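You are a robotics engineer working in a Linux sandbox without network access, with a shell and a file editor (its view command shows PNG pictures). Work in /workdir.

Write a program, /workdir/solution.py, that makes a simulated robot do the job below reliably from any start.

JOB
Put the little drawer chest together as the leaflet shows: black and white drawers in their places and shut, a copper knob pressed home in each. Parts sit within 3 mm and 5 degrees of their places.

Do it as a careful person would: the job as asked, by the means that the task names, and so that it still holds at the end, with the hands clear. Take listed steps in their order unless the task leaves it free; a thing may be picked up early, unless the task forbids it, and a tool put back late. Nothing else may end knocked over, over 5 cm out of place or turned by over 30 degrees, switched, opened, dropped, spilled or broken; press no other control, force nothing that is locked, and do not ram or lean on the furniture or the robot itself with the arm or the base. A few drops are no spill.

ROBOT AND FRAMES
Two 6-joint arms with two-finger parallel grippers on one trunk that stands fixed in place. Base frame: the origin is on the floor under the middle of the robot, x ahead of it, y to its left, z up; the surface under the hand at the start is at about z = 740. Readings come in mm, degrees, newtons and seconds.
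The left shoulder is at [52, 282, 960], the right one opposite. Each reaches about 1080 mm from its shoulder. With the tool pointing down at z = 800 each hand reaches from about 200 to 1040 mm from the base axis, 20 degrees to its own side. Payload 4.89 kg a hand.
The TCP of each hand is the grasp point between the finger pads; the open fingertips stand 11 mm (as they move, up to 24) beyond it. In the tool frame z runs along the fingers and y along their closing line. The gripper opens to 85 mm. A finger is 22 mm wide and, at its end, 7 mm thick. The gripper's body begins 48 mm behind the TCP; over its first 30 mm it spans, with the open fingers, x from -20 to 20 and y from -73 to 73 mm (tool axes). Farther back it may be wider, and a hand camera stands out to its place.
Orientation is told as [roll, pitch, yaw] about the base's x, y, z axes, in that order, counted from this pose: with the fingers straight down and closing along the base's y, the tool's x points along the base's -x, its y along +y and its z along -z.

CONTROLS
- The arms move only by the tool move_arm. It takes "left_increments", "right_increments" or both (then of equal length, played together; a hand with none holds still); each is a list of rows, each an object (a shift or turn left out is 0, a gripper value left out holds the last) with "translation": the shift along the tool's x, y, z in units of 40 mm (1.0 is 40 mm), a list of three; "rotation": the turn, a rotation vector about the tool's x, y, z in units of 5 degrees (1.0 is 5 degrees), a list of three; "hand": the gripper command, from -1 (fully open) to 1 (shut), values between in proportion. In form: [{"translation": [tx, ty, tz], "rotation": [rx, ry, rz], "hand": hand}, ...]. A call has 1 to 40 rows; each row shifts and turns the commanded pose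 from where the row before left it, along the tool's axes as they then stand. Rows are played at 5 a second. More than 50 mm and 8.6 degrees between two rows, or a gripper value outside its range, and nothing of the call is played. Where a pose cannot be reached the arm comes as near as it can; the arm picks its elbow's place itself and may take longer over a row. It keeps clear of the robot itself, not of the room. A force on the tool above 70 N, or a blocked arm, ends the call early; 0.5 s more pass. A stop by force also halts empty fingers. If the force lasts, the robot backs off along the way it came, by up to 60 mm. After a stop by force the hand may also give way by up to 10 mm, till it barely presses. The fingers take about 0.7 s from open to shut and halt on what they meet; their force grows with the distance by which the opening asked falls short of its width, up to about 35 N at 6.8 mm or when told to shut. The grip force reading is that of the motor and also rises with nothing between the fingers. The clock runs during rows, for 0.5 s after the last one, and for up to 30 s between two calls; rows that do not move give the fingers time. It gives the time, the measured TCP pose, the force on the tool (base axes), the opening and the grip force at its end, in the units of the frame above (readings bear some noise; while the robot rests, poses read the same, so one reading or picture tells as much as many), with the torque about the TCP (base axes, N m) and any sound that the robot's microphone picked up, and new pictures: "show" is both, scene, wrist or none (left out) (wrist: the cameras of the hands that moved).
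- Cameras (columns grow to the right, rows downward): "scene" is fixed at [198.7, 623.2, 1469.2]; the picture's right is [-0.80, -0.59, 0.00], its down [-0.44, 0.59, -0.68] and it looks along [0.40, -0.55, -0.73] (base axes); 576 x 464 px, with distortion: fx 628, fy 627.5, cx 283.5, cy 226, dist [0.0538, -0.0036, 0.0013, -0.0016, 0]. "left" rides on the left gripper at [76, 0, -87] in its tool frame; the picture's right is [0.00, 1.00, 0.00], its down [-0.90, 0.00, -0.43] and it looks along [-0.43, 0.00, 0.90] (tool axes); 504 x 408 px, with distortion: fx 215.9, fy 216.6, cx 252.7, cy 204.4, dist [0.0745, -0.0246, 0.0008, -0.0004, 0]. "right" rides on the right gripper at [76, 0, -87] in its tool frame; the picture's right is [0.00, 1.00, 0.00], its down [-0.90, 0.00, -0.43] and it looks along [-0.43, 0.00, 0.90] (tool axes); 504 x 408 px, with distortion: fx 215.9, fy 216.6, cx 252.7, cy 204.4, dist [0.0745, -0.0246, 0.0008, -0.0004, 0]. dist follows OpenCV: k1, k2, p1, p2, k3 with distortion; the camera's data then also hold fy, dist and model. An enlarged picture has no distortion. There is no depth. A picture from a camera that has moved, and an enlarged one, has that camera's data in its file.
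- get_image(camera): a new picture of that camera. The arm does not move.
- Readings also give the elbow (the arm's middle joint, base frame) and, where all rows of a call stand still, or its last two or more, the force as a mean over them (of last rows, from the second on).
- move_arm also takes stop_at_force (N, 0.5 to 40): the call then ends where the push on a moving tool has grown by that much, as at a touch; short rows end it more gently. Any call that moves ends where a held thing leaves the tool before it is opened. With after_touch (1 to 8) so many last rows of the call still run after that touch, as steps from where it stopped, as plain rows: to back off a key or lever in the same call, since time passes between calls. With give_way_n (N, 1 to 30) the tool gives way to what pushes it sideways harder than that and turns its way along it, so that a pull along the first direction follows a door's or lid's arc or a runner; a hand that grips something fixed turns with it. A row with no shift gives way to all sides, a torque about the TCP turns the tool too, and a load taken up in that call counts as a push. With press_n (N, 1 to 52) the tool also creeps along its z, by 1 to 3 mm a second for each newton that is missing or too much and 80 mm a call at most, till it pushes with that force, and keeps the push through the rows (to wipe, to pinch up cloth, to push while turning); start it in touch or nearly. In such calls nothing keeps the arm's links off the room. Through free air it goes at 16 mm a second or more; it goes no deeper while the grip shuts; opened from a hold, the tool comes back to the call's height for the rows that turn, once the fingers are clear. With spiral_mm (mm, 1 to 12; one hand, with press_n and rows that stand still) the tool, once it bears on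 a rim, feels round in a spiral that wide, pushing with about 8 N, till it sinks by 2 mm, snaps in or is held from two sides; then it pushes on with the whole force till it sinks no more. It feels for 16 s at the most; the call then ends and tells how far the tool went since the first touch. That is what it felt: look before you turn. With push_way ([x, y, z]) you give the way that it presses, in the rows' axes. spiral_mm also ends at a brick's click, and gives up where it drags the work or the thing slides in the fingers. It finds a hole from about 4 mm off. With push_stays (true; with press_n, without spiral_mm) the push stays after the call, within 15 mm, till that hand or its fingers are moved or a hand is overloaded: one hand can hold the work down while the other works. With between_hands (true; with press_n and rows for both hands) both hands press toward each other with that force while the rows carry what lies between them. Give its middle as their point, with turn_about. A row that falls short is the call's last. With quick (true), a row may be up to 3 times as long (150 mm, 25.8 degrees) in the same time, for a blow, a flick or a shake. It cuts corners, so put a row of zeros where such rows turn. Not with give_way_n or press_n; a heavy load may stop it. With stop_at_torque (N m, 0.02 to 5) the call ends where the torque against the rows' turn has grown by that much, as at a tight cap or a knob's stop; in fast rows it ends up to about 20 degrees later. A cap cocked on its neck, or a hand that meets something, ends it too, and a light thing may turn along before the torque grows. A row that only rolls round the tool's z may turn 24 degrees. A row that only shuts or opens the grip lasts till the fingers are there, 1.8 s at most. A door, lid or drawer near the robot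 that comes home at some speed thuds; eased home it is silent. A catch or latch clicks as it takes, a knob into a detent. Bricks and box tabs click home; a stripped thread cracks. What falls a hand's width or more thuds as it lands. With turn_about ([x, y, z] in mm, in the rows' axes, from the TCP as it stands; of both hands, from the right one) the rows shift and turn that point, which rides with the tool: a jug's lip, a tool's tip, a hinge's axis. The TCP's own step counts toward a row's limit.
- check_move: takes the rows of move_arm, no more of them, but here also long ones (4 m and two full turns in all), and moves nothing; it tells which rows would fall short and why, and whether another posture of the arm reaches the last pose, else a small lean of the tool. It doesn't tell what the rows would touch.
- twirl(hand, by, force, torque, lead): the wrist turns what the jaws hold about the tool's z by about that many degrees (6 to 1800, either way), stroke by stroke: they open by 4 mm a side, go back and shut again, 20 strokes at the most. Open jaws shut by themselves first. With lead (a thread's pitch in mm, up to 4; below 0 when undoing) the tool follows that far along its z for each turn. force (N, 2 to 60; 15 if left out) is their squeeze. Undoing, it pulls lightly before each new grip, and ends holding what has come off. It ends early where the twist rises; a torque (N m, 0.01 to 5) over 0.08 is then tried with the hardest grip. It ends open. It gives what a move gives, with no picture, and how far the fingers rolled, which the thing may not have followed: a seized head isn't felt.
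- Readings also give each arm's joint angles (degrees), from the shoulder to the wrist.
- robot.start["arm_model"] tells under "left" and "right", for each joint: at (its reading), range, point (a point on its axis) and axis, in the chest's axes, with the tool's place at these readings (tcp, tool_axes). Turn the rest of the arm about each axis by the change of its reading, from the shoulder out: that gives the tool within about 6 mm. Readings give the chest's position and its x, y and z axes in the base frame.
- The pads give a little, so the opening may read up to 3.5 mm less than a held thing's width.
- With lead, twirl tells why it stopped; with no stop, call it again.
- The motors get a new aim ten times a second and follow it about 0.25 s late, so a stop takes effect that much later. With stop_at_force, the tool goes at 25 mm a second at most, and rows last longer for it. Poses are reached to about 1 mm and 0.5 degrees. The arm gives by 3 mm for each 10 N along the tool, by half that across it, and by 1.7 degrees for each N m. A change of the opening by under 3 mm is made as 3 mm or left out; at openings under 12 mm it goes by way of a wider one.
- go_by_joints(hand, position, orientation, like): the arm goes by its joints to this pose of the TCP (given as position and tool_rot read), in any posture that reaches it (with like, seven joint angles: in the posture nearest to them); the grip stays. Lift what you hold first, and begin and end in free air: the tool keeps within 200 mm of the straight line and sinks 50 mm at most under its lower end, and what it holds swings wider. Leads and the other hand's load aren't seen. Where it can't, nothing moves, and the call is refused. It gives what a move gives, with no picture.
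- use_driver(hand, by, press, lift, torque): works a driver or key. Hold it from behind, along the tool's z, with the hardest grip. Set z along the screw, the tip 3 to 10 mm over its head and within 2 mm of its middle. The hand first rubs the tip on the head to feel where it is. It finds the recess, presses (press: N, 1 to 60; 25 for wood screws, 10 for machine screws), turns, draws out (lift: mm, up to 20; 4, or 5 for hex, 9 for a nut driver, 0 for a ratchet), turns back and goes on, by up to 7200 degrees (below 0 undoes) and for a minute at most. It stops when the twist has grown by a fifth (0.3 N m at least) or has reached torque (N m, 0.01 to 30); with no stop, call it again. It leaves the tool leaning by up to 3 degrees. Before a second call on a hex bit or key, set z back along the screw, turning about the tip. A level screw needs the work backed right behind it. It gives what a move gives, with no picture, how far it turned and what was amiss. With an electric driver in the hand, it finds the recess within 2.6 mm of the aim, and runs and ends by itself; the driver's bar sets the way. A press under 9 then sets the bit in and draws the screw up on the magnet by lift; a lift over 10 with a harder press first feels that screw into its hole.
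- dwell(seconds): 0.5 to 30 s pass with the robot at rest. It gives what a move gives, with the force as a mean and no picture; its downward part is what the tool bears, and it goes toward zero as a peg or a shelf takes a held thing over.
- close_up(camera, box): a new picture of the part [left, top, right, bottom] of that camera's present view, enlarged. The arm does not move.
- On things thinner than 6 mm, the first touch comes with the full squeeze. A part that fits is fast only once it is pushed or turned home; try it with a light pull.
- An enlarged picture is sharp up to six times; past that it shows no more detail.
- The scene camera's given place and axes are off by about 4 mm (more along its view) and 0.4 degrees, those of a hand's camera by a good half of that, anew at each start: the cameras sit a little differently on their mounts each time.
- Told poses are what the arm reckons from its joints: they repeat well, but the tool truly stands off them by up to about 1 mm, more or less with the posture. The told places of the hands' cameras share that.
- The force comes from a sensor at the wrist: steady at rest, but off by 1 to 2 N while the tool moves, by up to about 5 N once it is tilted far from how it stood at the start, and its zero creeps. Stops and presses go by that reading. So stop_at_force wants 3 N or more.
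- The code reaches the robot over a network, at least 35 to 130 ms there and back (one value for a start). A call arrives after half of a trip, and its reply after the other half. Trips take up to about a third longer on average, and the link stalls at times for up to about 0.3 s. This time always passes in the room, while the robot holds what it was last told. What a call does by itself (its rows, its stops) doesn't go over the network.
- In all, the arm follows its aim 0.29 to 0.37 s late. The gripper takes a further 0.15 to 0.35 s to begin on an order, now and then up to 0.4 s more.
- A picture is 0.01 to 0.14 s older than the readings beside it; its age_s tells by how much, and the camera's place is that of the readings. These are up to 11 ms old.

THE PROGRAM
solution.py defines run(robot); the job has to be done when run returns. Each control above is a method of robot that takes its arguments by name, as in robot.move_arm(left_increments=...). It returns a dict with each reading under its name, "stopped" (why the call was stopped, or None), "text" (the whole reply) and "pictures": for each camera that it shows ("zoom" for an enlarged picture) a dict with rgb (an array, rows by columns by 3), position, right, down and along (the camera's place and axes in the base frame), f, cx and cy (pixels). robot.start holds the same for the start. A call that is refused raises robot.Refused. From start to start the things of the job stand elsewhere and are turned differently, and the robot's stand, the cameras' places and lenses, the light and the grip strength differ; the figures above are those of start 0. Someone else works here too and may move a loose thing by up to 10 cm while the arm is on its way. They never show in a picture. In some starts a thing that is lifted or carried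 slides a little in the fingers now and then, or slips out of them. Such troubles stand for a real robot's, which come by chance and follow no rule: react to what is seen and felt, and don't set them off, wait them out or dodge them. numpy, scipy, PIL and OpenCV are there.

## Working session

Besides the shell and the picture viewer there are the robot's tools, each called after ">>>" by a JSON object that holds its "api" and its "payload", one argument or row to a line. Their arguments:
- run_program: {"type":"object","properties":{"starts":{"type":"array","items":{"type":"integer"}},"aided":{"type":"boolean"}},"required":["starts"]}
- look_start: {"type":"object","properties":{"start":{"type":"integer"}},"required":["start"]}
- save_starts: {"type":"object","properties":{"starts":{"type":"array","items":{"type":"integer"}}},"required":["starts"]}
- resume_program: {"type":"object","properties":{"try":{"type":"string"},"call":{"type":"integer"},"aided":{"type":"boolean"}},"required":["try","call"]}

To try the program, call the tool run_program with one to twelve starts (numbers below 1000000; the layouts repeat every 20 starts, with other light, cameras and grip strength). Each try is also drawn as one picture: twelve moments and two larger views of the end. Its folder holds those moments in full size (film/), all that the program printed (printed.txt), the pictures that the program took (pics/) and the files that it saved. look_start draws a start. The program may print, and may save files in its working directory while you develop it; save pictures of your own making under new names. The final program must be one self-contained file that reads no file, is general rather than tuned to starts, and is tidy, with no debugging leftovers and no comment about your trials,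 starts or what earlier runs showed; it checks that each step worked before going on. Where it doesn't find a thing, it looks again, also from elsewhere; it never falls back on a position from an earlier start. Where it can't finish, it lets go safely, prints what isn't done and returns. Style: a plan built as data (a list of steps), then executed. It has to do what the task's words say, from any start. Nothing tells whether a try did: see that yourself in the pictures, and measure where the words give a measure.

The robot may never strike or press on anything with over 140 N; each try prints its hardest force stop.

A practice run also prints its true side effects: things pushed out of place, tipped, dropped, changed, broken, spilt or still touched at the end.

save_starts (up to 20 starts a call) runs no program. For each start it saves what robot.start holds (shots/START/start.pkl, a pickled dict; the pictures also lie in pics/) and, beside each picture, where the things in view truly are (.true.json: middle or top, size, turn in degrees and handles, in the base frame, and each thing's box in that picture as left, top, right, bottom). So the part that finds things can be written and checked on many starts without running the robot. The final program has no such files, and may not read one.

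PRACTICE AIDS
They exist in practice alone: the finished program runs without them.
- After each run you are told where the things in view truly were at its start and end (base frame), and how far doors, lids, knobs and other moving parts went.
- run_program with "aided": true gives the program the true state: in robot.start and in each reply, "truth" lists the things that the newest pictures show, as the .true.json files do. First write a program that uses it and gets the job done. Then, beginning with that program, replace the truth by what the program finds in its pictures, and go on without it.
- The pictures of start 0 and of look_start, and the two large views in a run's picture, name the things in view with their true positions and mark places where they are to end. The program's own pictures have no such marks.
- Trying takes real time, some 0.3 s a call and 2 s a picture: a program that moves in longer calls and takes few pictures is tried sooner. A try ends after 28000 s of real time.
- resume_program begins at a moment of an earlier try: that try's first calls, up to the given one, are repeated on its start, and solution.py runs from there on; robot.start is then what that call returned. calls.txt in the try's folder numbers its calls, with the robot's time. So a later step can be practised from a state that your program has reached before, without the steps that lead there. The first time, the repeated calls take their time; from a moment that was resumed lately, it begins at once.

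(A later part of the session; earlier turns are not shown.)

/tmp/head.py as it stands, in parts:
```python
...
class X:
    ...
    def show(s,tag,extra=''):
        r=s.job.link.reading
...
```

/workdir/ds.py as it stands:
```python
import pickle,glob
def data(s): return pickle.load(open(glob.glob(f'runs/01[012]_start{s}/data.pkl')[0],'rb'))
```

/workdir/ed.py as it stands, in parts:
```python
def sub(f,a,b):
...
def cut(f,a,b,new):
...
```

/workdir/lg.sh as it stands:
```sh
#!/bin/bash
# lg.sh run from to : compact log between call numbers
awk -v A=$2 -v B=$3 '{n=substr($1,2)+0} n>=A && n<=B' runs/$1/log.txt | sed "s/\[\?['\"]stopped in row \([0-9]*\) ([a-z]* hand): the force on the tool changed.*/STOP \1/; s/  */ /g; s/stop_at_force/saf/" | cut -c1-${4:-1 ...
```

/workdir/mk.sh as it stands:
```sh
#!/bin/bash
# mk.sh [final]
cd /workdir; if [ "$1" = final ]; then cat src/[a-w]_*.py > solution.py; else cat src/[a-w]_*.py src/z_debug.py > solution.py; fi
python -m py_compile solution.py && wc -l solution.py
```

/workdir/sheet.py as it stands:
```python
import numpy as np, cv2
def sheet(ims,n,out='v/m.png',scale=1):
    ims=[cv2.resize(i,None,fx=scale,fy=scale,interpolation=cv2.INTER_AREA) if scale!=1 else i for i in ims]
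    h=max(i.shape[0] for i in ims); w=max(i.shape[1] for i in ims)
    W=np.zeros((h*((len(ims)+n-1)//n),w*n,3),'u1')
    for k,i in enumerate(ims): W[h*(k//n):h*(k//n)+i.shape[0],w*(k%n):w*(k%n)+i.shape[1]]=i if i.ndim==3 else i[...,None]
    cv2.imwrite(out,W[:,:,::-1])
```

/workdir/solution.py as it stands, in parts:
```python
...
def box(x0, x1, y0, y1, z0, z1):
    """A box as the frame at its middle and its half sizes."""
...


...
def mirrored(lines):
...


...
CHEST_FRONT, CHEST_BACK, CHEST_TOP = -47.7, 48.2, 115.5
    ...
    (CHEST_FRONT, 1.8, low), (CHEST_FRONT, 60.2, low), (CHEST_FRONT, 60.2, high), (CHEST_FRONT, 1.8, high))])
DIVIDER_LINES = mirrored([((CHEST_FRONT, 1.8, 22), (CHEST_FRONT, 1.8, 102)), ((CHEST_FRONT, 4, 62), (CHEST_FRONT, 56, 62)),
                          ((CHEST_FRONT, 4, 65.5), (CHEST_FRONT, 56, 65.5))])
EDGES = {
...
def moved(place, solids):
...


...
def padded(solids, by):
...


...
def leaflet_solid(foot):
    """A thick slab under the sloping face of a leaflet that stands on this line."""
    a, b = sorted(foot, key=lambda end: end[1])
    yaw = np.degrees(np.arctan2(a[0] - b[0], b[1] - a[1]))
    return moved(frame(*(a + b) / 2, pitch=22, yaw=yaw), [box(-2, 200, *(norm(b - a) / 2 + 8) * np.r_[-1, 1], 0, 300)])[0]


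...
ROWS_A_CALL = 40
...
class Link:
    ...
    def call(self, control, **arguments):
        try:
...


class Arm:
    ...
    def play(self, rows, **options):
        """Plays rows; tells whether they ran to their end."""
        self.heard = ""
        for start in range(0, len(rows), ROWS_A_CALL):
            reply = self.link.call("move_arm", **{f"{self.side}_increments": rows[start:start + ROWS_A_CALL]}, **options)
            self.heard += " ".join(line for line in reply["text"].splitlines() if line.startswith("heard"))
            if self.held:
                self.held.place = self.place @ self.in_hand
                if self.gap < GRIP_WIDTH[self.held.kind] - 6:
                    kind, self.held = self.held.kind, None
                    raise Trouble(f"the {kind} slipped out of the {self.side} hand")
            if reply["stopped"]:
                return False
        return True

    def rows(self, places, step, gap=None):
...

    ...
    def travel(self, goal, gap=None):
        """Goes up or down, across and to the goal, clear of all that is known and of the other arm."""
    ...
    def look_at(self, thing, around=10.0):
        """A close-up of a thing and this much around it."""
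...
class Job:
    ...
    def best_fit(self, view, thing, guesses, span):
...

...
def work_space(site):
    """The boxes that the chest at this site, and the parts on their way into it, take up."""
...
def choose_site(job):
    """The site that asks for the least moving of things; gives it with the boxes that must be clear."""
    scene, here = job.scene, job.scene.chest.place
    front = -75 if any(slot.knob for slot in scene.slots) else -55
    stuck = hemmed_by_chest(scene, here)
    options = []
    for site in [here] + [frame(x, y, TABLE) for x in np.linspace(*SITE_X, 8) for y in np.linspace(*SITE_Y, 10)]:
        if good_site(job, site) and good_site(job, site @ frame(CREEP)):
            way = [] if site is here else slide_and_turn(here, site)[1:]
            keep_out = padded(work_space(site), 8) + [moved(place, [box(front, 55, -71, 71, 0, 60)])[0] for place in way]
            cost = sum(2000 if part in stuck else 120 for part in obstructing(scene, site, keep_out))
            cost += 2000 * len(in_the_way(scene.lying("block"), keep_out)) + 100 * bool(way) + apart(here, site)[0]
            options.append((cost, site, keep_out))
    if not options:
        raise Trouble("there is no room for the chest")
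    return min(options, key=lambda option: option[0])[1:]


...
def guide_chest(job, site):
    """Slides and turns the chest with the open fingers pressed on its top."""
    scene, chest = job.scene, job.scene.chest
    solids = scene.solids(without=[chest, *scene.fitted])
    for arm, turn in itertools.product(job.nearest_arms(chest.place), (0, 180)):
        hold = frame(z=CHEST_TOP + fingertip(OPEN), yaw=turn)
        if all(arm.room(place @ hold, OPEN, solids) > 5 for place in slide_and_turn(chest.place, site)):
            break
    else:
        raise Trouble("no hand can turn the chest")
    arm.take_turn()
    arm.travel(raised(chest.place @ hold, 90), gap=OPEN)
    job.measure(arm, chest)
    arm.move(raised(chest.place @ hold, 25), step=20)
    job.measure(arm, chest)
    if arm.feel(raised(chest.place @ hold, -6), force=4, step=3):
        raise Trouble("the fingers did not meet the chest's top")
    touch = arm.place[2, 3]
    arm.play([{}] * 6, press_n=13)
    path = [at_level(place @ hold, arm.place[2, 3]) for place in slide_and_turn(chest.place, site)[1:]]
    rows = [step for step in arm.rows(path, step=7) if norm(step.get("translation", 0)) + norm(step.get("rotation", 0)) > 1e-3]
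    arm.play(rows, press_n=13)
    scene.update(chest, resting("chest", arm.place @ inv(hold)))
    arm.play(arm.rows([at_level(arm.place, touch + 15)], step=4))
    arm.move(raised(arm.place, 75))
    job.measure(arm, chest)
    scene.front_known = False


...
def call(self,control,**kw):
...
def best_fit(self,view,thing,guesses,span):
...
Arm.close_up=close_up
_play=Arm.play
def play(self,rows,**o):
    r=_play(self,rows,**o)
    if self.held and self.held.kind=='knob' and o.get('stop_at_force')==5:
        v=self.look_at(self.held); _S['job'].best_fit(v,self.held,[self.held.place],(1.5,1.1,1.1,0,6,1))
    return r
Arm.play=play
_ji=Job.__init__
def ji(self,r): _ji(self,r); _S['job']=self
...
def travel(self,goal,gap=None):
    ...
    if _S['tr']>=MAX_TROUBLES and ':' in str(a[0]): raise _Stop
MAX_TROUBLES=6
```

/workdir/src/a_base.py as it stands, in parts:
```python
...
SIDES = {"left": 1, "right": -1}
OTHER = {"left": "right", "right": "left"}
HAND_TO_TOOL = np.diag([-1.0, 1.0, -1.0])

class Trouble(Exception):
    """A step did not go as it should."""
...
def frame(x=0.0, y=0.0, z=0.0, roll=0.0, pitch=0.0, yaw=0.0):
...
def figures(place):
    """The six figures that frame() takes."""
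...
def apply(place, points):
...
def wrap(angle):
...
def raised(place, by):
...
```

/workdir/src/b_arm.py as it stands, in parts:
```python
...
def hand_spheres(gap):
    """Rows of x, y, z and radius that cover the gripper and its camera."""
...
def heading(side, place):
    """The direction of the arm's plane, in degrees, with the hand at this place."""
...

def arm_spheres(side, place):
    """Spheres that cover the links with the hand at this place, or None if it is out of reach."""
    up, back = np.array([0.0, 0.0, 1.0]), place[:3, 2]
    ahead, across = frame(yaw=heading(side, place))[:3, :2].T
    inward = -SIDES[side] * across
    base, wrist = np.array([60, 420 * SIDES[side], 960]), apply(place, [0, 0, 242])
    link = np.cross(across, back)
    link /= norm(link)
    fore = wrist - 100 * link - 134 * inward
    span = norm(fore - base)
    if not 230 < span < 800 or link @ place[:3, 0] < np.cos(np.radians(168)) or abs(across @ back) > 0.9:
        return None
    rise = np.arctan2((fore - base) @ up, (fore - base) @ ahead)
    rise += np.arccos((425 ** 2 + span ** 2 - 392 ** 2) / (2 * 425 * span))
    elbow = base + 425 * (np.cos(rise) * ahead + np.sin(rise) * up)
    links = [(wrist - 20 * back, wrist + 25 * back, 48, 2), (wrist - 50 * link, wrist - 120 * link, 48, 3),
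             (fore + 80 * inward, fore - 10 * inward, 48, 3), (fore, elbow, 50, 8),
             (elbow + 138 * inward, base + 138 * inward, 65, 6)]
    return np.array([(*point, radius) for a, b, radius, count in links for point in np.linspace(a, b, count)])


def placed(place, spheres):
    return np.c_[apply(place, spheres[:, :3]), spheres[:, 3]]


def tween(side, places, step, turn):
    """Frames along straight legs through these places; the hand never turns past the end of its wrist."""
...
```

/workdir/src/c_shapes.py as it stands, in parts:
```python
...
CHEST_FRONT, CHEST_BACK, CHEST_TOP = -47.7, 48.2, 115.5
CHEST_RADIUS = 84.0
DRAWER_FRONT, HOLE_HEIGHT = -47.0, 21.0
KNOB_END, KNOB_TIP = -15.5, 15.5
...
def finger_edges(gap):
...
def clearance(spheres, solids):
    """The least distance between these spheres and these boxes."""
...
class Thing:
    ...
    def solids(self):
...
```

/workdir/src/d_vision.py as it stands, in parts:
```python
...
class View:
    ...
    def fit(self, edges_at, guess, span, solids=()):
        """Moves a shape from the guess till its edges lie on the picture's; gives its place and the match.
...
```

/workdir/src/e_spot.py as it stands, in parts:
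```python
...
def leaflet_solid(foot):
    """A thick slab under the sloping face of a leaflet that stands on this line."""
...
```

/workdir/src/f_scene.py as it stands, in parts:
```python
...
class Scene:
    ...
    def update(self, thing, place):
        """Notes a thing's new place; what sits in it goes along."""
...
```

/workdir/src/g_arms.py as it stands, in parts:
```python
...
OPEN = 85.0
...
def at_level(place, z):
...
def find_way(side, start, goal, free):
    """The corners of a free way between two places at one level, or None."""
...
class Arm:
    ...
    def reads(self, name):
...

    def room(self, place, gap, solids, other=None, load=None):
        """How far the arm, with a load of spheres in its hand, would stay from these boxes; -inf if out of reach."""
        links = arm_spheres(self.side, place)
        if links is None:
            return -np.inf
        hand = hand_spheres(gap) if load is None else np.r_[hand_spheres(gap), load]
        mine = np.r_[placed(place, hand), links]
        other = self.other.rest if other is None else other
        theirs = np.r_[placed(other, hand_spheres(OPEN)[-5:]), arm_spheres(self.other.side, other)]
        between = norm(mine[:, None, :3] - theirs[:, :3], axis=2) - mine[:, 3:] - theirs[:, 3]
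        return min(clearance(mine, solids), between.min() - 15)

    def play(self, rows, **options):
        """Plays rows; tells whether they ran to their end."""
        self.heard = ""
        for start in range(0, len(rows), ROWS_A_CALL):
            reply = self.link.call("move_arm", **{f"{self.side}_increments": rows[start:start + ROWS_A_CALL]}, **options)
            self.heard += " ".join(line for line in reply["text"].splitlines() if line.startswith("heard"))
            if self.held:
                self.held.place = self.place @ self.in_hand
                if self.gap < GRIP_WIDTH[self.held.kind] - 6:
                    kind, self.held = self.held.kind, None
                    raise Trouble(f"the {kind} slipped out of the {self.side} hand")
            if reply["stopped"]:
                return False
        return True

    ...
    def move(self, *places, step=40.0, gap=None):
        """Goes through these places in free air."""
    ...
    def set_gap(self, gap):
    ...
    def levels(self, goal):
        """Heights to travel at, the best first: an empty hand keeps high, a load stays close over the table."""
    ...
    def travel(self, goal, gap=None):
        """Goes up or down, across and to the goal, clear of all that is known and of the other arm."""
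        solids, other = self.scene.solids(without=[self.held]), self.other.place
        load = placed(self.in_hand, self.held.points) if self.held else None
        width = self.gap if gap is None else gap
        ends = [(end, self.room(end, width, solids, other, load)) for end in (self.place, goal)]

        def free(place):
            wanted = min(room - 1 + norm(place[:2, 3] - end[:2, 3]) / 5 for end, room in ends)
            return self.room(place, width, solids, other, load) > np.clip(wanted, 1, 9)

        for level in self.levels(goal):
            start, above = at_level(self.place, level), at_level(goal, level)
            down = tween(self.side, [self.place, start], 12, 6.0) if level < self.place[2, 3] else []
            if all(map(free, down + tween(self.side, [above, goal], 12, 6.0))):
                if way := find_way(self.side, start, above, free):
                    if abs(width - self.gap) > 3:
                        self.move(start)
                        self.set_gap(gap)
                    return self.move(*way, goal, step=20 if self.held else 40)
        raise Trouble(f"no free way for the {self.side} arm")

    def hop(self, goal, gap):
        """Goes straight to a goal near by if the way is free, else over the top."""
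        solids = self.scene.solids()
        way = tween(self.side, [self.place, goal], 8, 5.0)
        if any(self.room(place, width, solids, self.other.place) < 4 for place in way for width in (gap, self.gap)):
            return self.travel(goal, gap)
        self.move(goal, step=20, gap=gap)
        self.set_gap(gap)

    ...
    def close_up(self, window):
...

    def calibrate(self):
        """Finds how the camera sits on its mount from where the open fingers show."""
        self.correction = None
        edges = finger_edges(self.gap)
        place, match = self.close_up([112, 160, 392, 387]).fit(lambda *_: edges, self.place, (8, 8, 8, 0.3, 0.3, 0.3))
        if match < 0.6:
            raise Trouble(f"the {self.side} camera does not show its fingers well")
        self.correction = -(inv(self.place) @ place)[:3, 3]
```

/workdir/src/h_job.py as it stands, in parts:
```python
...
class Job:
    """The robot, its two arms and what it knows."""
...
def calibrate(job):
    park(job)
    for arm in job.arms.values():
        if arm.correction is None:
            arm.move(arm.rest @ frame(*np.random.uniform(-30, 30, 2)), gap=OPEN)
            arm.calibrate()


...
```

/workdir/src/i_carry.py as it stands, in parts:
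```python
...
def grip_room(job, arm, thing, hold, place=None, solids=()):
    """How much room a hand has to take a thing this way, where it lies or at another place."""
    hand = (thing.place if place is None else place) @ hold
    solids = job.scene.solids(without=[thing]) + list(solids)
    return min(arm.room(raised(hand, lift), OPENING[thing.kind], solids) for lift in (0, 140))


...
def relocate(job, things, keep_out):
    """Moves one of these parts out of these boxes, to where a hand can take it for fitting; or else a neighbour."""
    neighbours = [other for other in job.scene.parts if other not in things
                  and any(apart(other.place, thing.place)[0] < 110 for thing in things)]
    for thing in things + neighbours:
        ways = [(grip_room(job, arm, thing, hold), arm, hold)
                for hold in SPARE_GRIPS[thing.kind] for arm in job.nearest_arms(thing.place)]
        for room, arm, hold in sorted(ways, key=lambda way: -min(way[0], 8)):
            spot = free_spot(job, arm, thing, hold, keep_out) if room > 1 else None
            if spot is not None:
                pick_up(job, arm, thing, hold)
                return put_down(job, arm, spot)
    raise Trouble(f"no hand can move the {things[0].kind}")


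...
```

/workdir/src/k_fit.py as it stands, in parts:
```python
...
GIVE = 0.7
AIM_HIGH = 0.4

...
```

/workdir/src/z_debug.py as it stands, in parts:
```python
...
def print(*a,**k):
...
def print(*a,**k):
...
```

```bash
cd /workdir && cat > t12.py <<'EOF'
from dev import *
import pickle,sys
class R: 
    start=pickle.load(open('shots/7/start.pkl','rb'))
def load(p):
    st=pickle.load(open(p,'rb'))
    job=Job(R); job.link.reading.update(st['reading']); sc=job.scene
    held=None
    for kind,place,h in st['things']:
        if kind=='chest': sc.chest.place=place; sc.chest_seen=True
        else:
            t=Thing(kind,place); sc.loose.append(t)
            if h: held=t
    sc.leaflets=st['leaflets']
    arm=job.arms[st['side']]; arm.held=held; arm.in_hand=st['in_hand']
    return job,arm,st
if __name__=='__main__':
  for p in sys.argv[1:]:
    job,arm,st=load(p)
    print(p,arm.side,'place',figures(arm.place).round(1),'goal',figures(st['goal']).round(1),'gap',st['gap'],arm.gap,'held',st['held'])
    print(' joints',arm.reads('joint angles'),'heading',heading(arm.side,arm.place),heading(arm.side,st['goal']))
    print(' other',figures(arm.other.place).round(1))
    for pl in (arm.place,st['goal']):
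        print('  room',arm.room(pl,st['gap'] or arm.gap,job.scene.solids([arm.held]),arm.other.place), 'wrist',wrap(figures(pl)[5]-heading(arm.side,pl)))
    print([(t.kind,figures(t.place)[[0,1,5]].round().tolist()) for t in job.scene.things])
EOF
python t12.py runs/033_start21/way*.pkl runs/033_start23/way*.pkl
```

```text
runs/033_start21/way441.pkl right place [ 522.1 -186.9  826.3    0.1   -1.  -179.6] goal [471.7  50.2 880.9   0.  -25.   -0.6] gap 85.0 29.1 held None
 joints [11.7, 19.4, 0.0, 118.4, 136.9, 89.9, -168.7] heading 11.715396295885132 42.95613864124815
 other [ 379.4  599.2 1099.2    0.1   -0.1    0.3]
  room -inf wrist 168.68460370411492
  room 42.80482791784476 wrist -43.51166411680143
[('block', [690.0, -199.0, 90.0]), ('knob', [529.0, -183.0, 0.0]), ('drawer', [572.0, 80.0, -1.0]), ('knob', [519.0, 81.0, 0.0]), ('drawer', [572.0, 18.0, -1.0]), ('knob', [519.0, 18.0, -1.0]), ('drawer', [573.0, 80.0, -1.0]), ('knob', [520.0, 80.0, -0.0]), ('drawer', [572.0, 19.0, -1.0]), ('chest', [577.0, 49.0, -1.0])]
runs/033_start21/way443.pkl right place [ 522.7 -186.6  930.7    0.1   -1.  -179.6] goal [ 380. -600. 1100.    0.    0.    0.] gap 85.0 44.0 held None
 joints [11.7, 9.5, 0.0, 111.9, 120.4, 89.9, -168.7] heading 11.73491343335049 -50.763628854389815
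 other [ 379.3  599.2 1099.2    0.1   -0.1    0.3]
  room -inf wrist 168.6650865666495
  room 286.98275003600236 wrist 50.76362885438982
[('block', [690.0, -199.0, 90.0]), ('knob', [529.0, -183.0, 0.0]), ('drawer', [572.0, 80.0, -1.0]), ('knob', [519.0, 81.0, 0.0]), ('drawer', [572.0, 18.0, -1.0]), ('knob', [519.0, 18.0, -1.0]), ('drawer', [573.0, 80.0, -1.0]), ('knob', [520.0, 80.0, -0.0]), ('drawer', [572.0, 19.0, -1.0]), ('chest', [577.0, 49.0, -1.0])]
runs/033_start23/way263.pkl left place [ 379.8  600.4 1099.7   -0.1   -0.1    0.1] goal [698.  227.3 834.2  -0.   25.    0.2] gap 67.0 85.0 held None
 joints [-50.9, -20.7, 0.0, 113.0, 92.4, 89.9, -50.8] heading 50.93161247233144 -4.4723018900523
 other [ 379.3 -599.9 1100.3    0.    -0.3    0.1]
  room 286.7676711338468 wrist -50.83161247233144
  room 7.155895213366492 wrist 4.668119379137352
[('drawer', [671.0, 227.0, 0.0]), ('knob', [541.0, -140.0, -132.0]), ('knob', [804.0, -59.0, 157.0]), ('drawer', [628.0, -195.0, -13.0]), ('knob', [450.0, -128.0, 14.0]), ('block', [742.0, -200.0, -90.0]), ('knob', [673.0, -414.0, -38.0]), ('drawer', [639.0, 140.0, -0.0]), ('drawer', [639.0, 79.0, -0.0]), ('chest', [643.0, 109.0, -0.0])]
```

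```bash
cd /workdir && python - <<'EOF'
import pickle
s=pickle.load(open('shots/7/start.pkl','rb'))
for j in s['arm_model']['right']['joints'] if 'joints' in s['arm_model']['right'] else s['arm_model']['right'].items(): print(j)
EOF
./lg.sh 033_start23 240 275 | cut -c1-220
```

```text
('at', [10.84, 2.62, 0.0, 101.29, 103.9, 89.99, 10.85])
('range', [[-170.0, 170.0], [-95.0, 112.0], [0.0, 0.0], [2.0, 164.0], [-66.0, 273.0], [-170.0, 170.0], [-175.0, 175.0]])
('point', [[60.0, -420.0, 0.0], [34.1, -284.5, 0.0], [34.1, -284.5, 0.0], [77.8, -409.5, 424.6], [451.5, -337.9, 330.3], [427.6, -213.2, 330.3], [525.8, -194.4, 230.3]])
('axis', [[0.0, 0.0, 1.0], [-0.1881, 0.9822, 0.0], [0.0, 0.0, 0.0], [-0.1881, 0.9822, 0.0], [0.1881, -0.9822, 0.0], [-0.9822, -0.1881, 0.0001], [-0.0002, 0.0001, -1.0]])
('slides', [False, False, False, False, False, False, False])
('tcp', [525.8, -194.4, 88.3])
('tool_axes', [[-1.0, 0.0002, 0.0002], [0.0002, 1.0, 0.0001], [-0.0002, 0.0001, -1.0]])
[241] fit drawer HELD 0.89 [525. 79.7 761. 0. -0.2 -0.7] d [ 0. 0. 0.1 -0.1 0. ] err [-0.1 -0.3 -0. ]
[243] fit drawer HELD 0.88 [532.4 80.6 760.1 -0. -0.2 -0.7] d [ 0. -0. -0. 0. -0.] err [0.4 0.6 0.1]
[245] mv r {'saf': 7} [547.7 79.8 794.3] [ -0.1 -24.6 -0.6] F [ 0.3 -0.2 0.5] T [-1. 8. 7.] gap 56.9 []
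[246] fit chest 0.76 [641.7 109.5 740.1 0. -0. -0.8] d [-0. 0.1 0.1 0. -0. ] err [-0.3 -0.5 0.1]
[247] mv r {'saf': 7} [568.7 78.7 793.8] [ 0.3 -24.8 -1.2] F [-1.2 0.5 2.9] T [-13. -15. 5.] gap 56.9 []
[248] fit chest 0.76 [642.6 108.9 740. 0. -0. -0.8] d [ 0.9 -0.5 -0. 0. -0. ] err [ 0.6 -0.1 -0. ]
[250] shut_drawer bottom right t 468.8
[253] fit chest 0.83 [642.3 109.1 740.2 0. -0. -0.6] d [ 0.5 -0.3 0.2 -0. 0.2] err [0.3 0.1 0.2]
[254] fit drawer 0.87 [589.6 78.6 761.1 0.1 -2.5 -1.1] d err [-0.4 0.6 1.1]
[257] mv r {'saf': 8} [570.4 79.3 807.9] [ 0. -27.9 -0.6] F [-0.2 -0.6 -0.1] T [-1. 8. 7.] gap 0.0 []
[261] fit chest 0.87 [642.9 109.4 740.2 0. -0. -0.3] d [ 0.6 0.2 0.2 -0. 0.3] err [-0.1 0.4 0.2]
[262] fit drawer 0.87 [638.6 78.7 760.1 0. -0.1 -0.2] d err [0.5 0.7 0.1]
[262] state [(-0.3, None, 0), (-0.3, None, 0)]
[262] insert_drawer top left t 485.4
[262] relocate t 485.4
[262] pick_up left drawer[671. 227.] [27.4 0. 32.1 0. 25. 0. ] t 485.4
[263] TROUBLE in pick_up no free way for the left arm
[263] TROUBLE in relocate no free way for the left arm
[263] TROUBLE in insert_drawer no free way for the left arm
[263] PRINT put in the top left drawer: no free way for the left arm
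[263] lift_hands t 493.9
[263] survey t 493.9
[266] fit drawer 0.82 [670.4 227.6 741.9 -0. -0. 0.2] d err [1.4 0.6 1.9]
[271] fit chest 0.95 [644.2 109.3 740.6 0. -0. 179.8] d err [1.2 0.3 0.6]
[272] fit knob 0.75 [ 541.1 -139.8 749.6 -0. -0. -132. ] d err [ 1.1 0.2 -0.4]
[273] fit knob 0.78 [803.7 -59.4 749.9 -0. 0. 157.3] d err [ 1.7 -0.4 -0.1]
```

```bash
cd /workdir && cat > t13.py <<'EOF'
from t12 import *
job,arm,st=load('runs/033_start23/way263.pkl')
g=st['goal']
for dz in range(-60,300,20):
    pl=raised(g,dz)
    print(dz,round(arm.room(pl,67,job.scene.solids(),arm.other.place),1),[round(arm.room(pl,67,t.solids,arm.other.place),1) for t in job.scene.things if t.kind in('chest',)],[round(arm.room(pl,67,[leaflet_solid(f)],arm.other.place),1) for f in job.scene.leaflets])
EOF
python t13.py
```

```text
-60 5.3 [np.float64(6.3)] [np.float64(79.0), np.float64(405.2), np.float64(270.9)]
-40 5.3 [np.float64(6.3)] [np.float64(86.5), np.float64(403.0), np.float64(278.4)]
-20 5.0 [np.float64(5.0)] [np.float64(94.0), np.float64(401.1), np.float64(285.9)]
0 7.2 [np.float64(7.2)] [np.float64(101.5), np.float64(399.4), np.float64(293.4)]
20 4.6 [np.float64(4.6)] [np.float64(110.3), np.float64(397.8), np.float64(300.9)]
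40 12.2 [np.float64(12.2)] [np.float64(118.3), np.float64(396.4), np.float64(308.3)]
60 24.1 [np.float64(24.1)] [np.float64(125.7), np.float64(395.2), np.float64(315.8)]
80 42.1 [np.float64(42.1)] [np.float64(133.2), np.float64(394.1), np.float64(323.3)]
100 61.2 [np.float64(61.2)] [np.float64(140.7), np.float64(393.3), np.float64(331.2)]
120 80.8 [np.float64(80.8)] [np.float64(148.2), np.float64(392.5), np.float64(339.9)]
140 100.5 [np.float64(100.5)] [np.float64(155.7), np.float64(391.5), np.float64(347.8)]
160 120.3 [np.float64(120.3)] [np.float64(163.2), np.float64(390.8), np.float64(355.3)]
180 140.2 [np.float64(140.2)] [np.float64(171.1), np.float64(390.4), np.float64(362.8)]
200 160.1 [np.float64(160.1)] [np.float64(179.6), np.float64(390.3), np.float64(370.3)]
220 180.0 [np.float64(180.0)] [np.float64(188.4), np.float64(390.7), np.float64(377.8)]
240 198.8 [np.float64(199.9)] [np.float64(198.8), np.float64(391.6), np.float64(385.3)]
260 210.6 [np.float64(219.9)] [np.float64(210.6), np.float64(392.8), np.float64(392.8)]
280 223.5 [np.float64(239.8)] [np.float64(223.5), np.float64(394.0), np.float64(394.0)]
```

```bash
cd /workdir && cat ed.py && cat > /tmp/e1.py <<'EOF'
from ed import *
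cut('b','def arm_spheres(side, place):','def placed(','''def arm_spheres(side, place):
    """Spheres that cover the links with the hand at this place, and the reach to spare there in mm or degrees."""
    up, back = np.array([0.0, 0.0, 1.0]), place[:3, 2]
    ahead, across = frame(yaw=heading(side, place))[:3, :2].T
    inward = -SIDES[side] * across
    base, wrist = np.array([60, 420 * SIDES[side], 960]), apply(place, [0, 0, 242])
    link = np.cross(across, back)
    link /= norm(link)
    fore = wrist - 100 * link - 134 * inward
    span = norm(fore - base)
    rise = np.arctan2((fore - base) @ up, (fore - base) @ ahead)
    rise += np.arccos(min((425 ** 2 + span ** 2 - 392 ** 2) / (2 * 425 * span), 1))
    elbow = base + 425 * (np.cos(rise) * ahead + np.sin(rise) * up)
    links = [(wrist - 20 * back, wrist + 25 * back, 48, 2), (wrist - 50 * link, wrist - 120 * link, 48, 3),
             (fore + 80 * inward, fore - 10 * inward, 48, 3), (fore, elbow, 50, 8),
             (elbow + 138 * inward, base + 138 * inward, 65, 6)]
    spheres = [(*point, radius) for a, b, radius, count in links for point in np.linspace(a, b, count)]
    twist = np.degrees(np.arccos(np.clip(link @ place[:3, 0], -1, 1)))
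    return np.array(spheres), min(span - 220, 810 - span, 175 - twist)


''')
cut('g','    def room(self, place','    def play(','''    def room(self, place, gap, solids, other=None, load=None, reserve=9.0):
        """How far the arm, with a load of spheres in its hand, would stay from these boxes and the other arm.

        It has no room where it has less than the reserve of its reach to spare.
        """
        links, spare = arm_spheres(self.side, place)
        if spare < reserve:
            return -np.inf
        hand = hand_spheres(gap) if load is None else np.r_[hand_spheres(gap), load]
        mine = np.r_[placed(place, hand), links]
        other = self.other.rest if other is None else other
        theirs = np.r_[placed(other, hand_spheres(OPEN)[-5:]), arm_spheres(self.other.side, other)[0]]
        between = norm(mine[:, None, :3] - theirs[:, :3], axis=2) - mine[:, 3:] - theirs[:, 3]
        return min(clearance(mine, solids), between.min() - 15)

''')
cut('g','        ends = [(end, self.room(end','    def hop(','''
        def room(place):
            return self.room(place, width, solids, other, load, reserve=0)

        def free(place):
            """A wide berth is wanted, but less of it close to a cramped start or goal."""
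            wanted = min(cramped - 1 + norm(place[:2, 3] - end[:2, 3]) / 5 for end, cramped in ends)
            return room(place) > np.clip(wanted, 1, 9)

        ends = [(end, room(end)) for end in (self.place, goal)]
        for level in self.levels(goal):
            start, above = at_level(self.place, level), at_level(goal, level)
            down = tween(self.side, [self.place, start], 12, 6.0) if level < self.place[2, 3] else []
            if all(room(place) > 0.5 for place in down + tween(self.side, [above, goal], 12, 6.0)):
                if way := find_way(self.side, start, above, free):
                    if abs(width - self.gap) > 3:
                        self.move(start)
                        self.set_gap(gap)
                    return self.move(*way, goal, step=20 if self.held else 40)
        raise Trouble(f"no free way for the {self.side} arm")

''')
cut('g','    def calibrate(self):','\x00','''    def calibrate(self):
        """Finds how the camera sits on its mount from where the open fingers show, before one background or another."""
        for shift in ((0, 0), (40, 0), (0, 40), (-40, 0), (0, -40)):
            self.move(self.rest @ frame(*shift), gap=OPEN)
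            view, edges = self.close_up([112, 160, 392, 387]), finger_edges(self.gap)
            place, match = view.fit(lambda *_: edges, self.place, (8, 8, 8, 0.3, 0.3, 0.3))
            if match > 0.6:
                self.correction = -(inv(self.place) @ place)[:3, 3]
                return
        raise Trouble(f"the {self.side} camera does not show its fingers well")


''') if False else None
sub('i','for lift in (0, 140))','for lift in (0, 20, 40, 60, 80, 140))')
sub('i','if room > 1 else None','if room > 1.5 else None')
sub('k','AIM_HIGH = 0.4','AIM_HIGH = 0.2')
sub('h','''            arm.move(arm.rest @ frame(*np.random.uniform(-30, 30, 2)), gap=OPEN)
''','')
sub('g','''        """Finds how the camera sits on its mount from where the open fingers show."""
        self.correction = None
        edges = finger_edges(self.gap)
        place, match = self.close_up([112, 160, 392, 387]).fit(lambda *_: edges, self.place, (8, 8, 8, 0.3, 0.3, 0.3))
        if match < 0.6:
            raise Trouble(f"the {self.side} camera does not show its fingers well")
        self.correction = -(inv(self.place) @ place)[:3, 3]
''','''        """Finds how the camera sits on its mount from where the open fingers show, before any good background."""
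        for shift in ((0, 0), (40, 0), (0, 40), (-40, 0), (0, -40)):
            self.move(self.rest @ frame(*shift), gap=OPEN)
            view, edges = self.close_up([112, 160, 392, 387]), finger_edges(self.gap)
            place, match = view.fit(lambda *_: edges, self.place, (8, 8, 8, 0.3, 0.3, 0.3))
            if match > 0.6:
                self.correction = -(inv(self.place) @ place)[:3, 3]
                return
        raise Trouble(f"the {self.side} camera does not show its fingers well")
''')
EOF
PYTHONPATH=. python /tmp/e1.py; grep -n "arm_spheres" src/*.py; awk 'length>120{print FILENAME": "FNR": "length}' src/[a-w]_*.py
```

```text
def sub(f,a,b):
    f='src/'+[x for x in __import__('os').listdir('src') if x.startswith(f+'_')][0] if len(f)==1 else f
    s=open(f).read(); assert s.count(a)==1,(f,a,s.count(a)); open(f,'w').write(s.replace(a,b))
def cut(f,a,b,new):
    f='src/'+[x for x in __import__('os').listdir('src') if x.startswith(f+'_')][0]
    s=open(f).read(); i=s.index(a); j=s.index(b,i) if b else len(s); open(f,'w').write(s[:i]+new+s[j:])
src/b_arm.py:29:def arm_spheres(side, place):
src/g_arms.py:113:        links, spare = arm_spheres(self.side, place)
src/g_arms.py:119:        theirs = np.r_[placed(other, hand_spheres(OPEN)[-5:]), arm_spheres(self.other.side, other)[0]]
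src/c_shapes.py: 58: 123
src/e_spot.py: 82: 122
src/g_arms.py: 127: 121
src/j_chest.py: 65: 121
src/j_chest.py: 99: 127
```

```bash
cd /workdir && cat > /tmp/e2.py <<'EOF'
from ed import *
sub('c','''DIVIDER_LINES = mirrored([((CHEST_FRONT, 1.8, 22), (CHEST_FRONT, 1.8, 102)), ((CHEST_FRONT, 4, 62), (CHEST_FRONT, 56, 62)),
                          ((CHEST_FRONT, 4, 65.5), (CHEST_FRONT, 56, 65.5))])''',
'''DIVIDER_LINES = mirrored([((CHEST_FRONT, 1.8, 22), (CHEST_FRONT, 1.8, 102))]
                         + [((CHEST_FRONT, 4, z), (CHEST_FRONT, 56, z)) for z in (62, 65.5)])''')
sub('e','''    return moved(frame(*(a + b) / 2, pitch=22, yaw=yaw), [box(-2, 200, *(norm(b - a) / 2 + 8) * np.r_[-1, 1], 0, 300)])[0]''',
'''    half = norm(b - a) / 2 + 8
    return moved(frame(*(a + b) / 2, pitch=22, yaw=yaw), [box(-2, 200, -half, half, 0, 300)])[0]''')
sub('g','''            reply = self.link.call("move_arm", **{f"{self.side}_increments": rows[start:start + ROWS_A_CALL]}, **options)
''','''            options[f"{self.side}_increments"] = rows[start:start + ROWS_A_CALL]
            reply = self.link.call("move_arm", **options)
''')
sub('j','''            keep_out = padded(work_space(site), 8) + [moved(place, [box(front, 55, -71, 71, 0, 60)])[0] for place in way]
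''','''            keep_out = padded(work_space(site), 8) + [moved(place, [swept])[0] for place in way]
''')
sub('j','''    front = -75 if any(slot.knob for slot in scene.slots) else -55
''','''    swept = box(-75 if any(slot.knob for slot in scene.slots) else -55, 55, -71, 71, 0, 60)
''')
sub('j','''    rows = [step for step in arm.rows(path, step=7) if norm(step.get("translation", 0)) + norm(step.get("rotation", 0)) > 1e-3]
    arm.play(rows, press_n=13)
''','''    arm.play([step for step in arm.rows(path, step=7) if norm(list(step.values())) > 1e-3], press_n=13)
''')
sub('z','''_play=Arm.play
def play(self,rows,**o):
    r=_play(self,rows,**o)
    if self.held and self.held.kind=='knob' and o.get('stop_at_force')==5:
        v=self.look_at(self.held); _S['job'].best_fit(v,self.held,[self.held.place],(1.5,1.1,1.1,0,6,1))
    return r
Arm.play=play
''','')
sub('z','MAX_TROUBLES=6','MAX_TROUBLES=12')
EOF
PYTHONPATH=. python /tmp/e2.py; awk 'length>120{print FILENAME": "FNR": "length}' src/[a-w]_*.py; ./mk.sh final; python -m pyflakes solution.py 2>&1 | head; python - <<'EOF'
import re
s=open('/workdir/solution.py').read()
names=set(re.findall(r'^(?:def |class )?([A-Za-z_]+)',s,re.M))|set(re.findall(r'def (\w+)',s))|set(re.findall(r'\b[A-Z][A-Z_]{2,}\b',s))
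print([n for n in names if len(re.findall(r'\b'+n+r'\b',s))<2])
EOF
cat > t14.py <<'EOF'
from t12 import *
for p in ['runs/033_start21/way441.pkl','runs/033_start21/way443.pkl','runs/033_start23/way263.pkl']:
    job,arm,st=load(p)
    arm.move=lambda *pl,**k: print('  move',[figures(q).round().tolist() for q in pl]); arm.set_gap=lambda g: None
    t=time.time(); arm.travel(st['goal'],st['gap']); print(p,time.time()-t)
EOF
python t14.py
```

```text
1524 solution.py
python3.13: No module named pyflakes
['OTHER', 'WARP_INVERSE_MAP', 'CHEST_RADIUS', 'run', 'Lengths', 'MORPH_CLOSE', 'BORDER_REPLICATE']
  move [[522.0, -187.0, 910.0, 0.0, -1.0, -180.0]]
  move [[522.0, -187.0, 910.0, 0.0, -1.0, -180.0], [472.0, 50.0, 910.0, 0.0, -25.0, -1.0], [472.0, 50.0, 881.0, 0.0, -25.0, -1.0]]
runs/033_start21/way441.pkl 0.08004164695739746
  move [[523.0, -187.0, 1100.0, 0.0, -1.0, -180.0]]
  move [[523.0, -187.0, 1100.0, 0.0, -1.0, -180.0], [380.0, -600.0, 1100.0, 0.0, 0.0, 0.0], [380.0, -600.0, 1100.0, 0.0, 0.0, 0.0]]
runs/033_start21/way443.pkl 0.09003901481628418
  move [[380.0, 600.0, 1100.0, -0.0, -0.0, 0.0]]
  move [[380.0, 600.0, 1100.0, -0.0, -0.0, 0.0], [698.0, 227.0, 1100.0, -0.0, 25.0, 0.0], [698.0, 227.0, 834.0, -0.0, 25.0, 0.0]]
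runs/033_start23/way263.pkl 0.13097429275512695
```

```bash
cd /workdir && cat > /tmp/e3.py <<'EOF'
from ed import *
sub('a','OTHER = {"left": "right", "right": "left"}\n','')
sub('c','CHEST_RADIUS = 84.0\n','')
EOF
PYTHONPATH=. python /tmp/e3.py; ./mk.sh
```

```text
1599 solution.py
```

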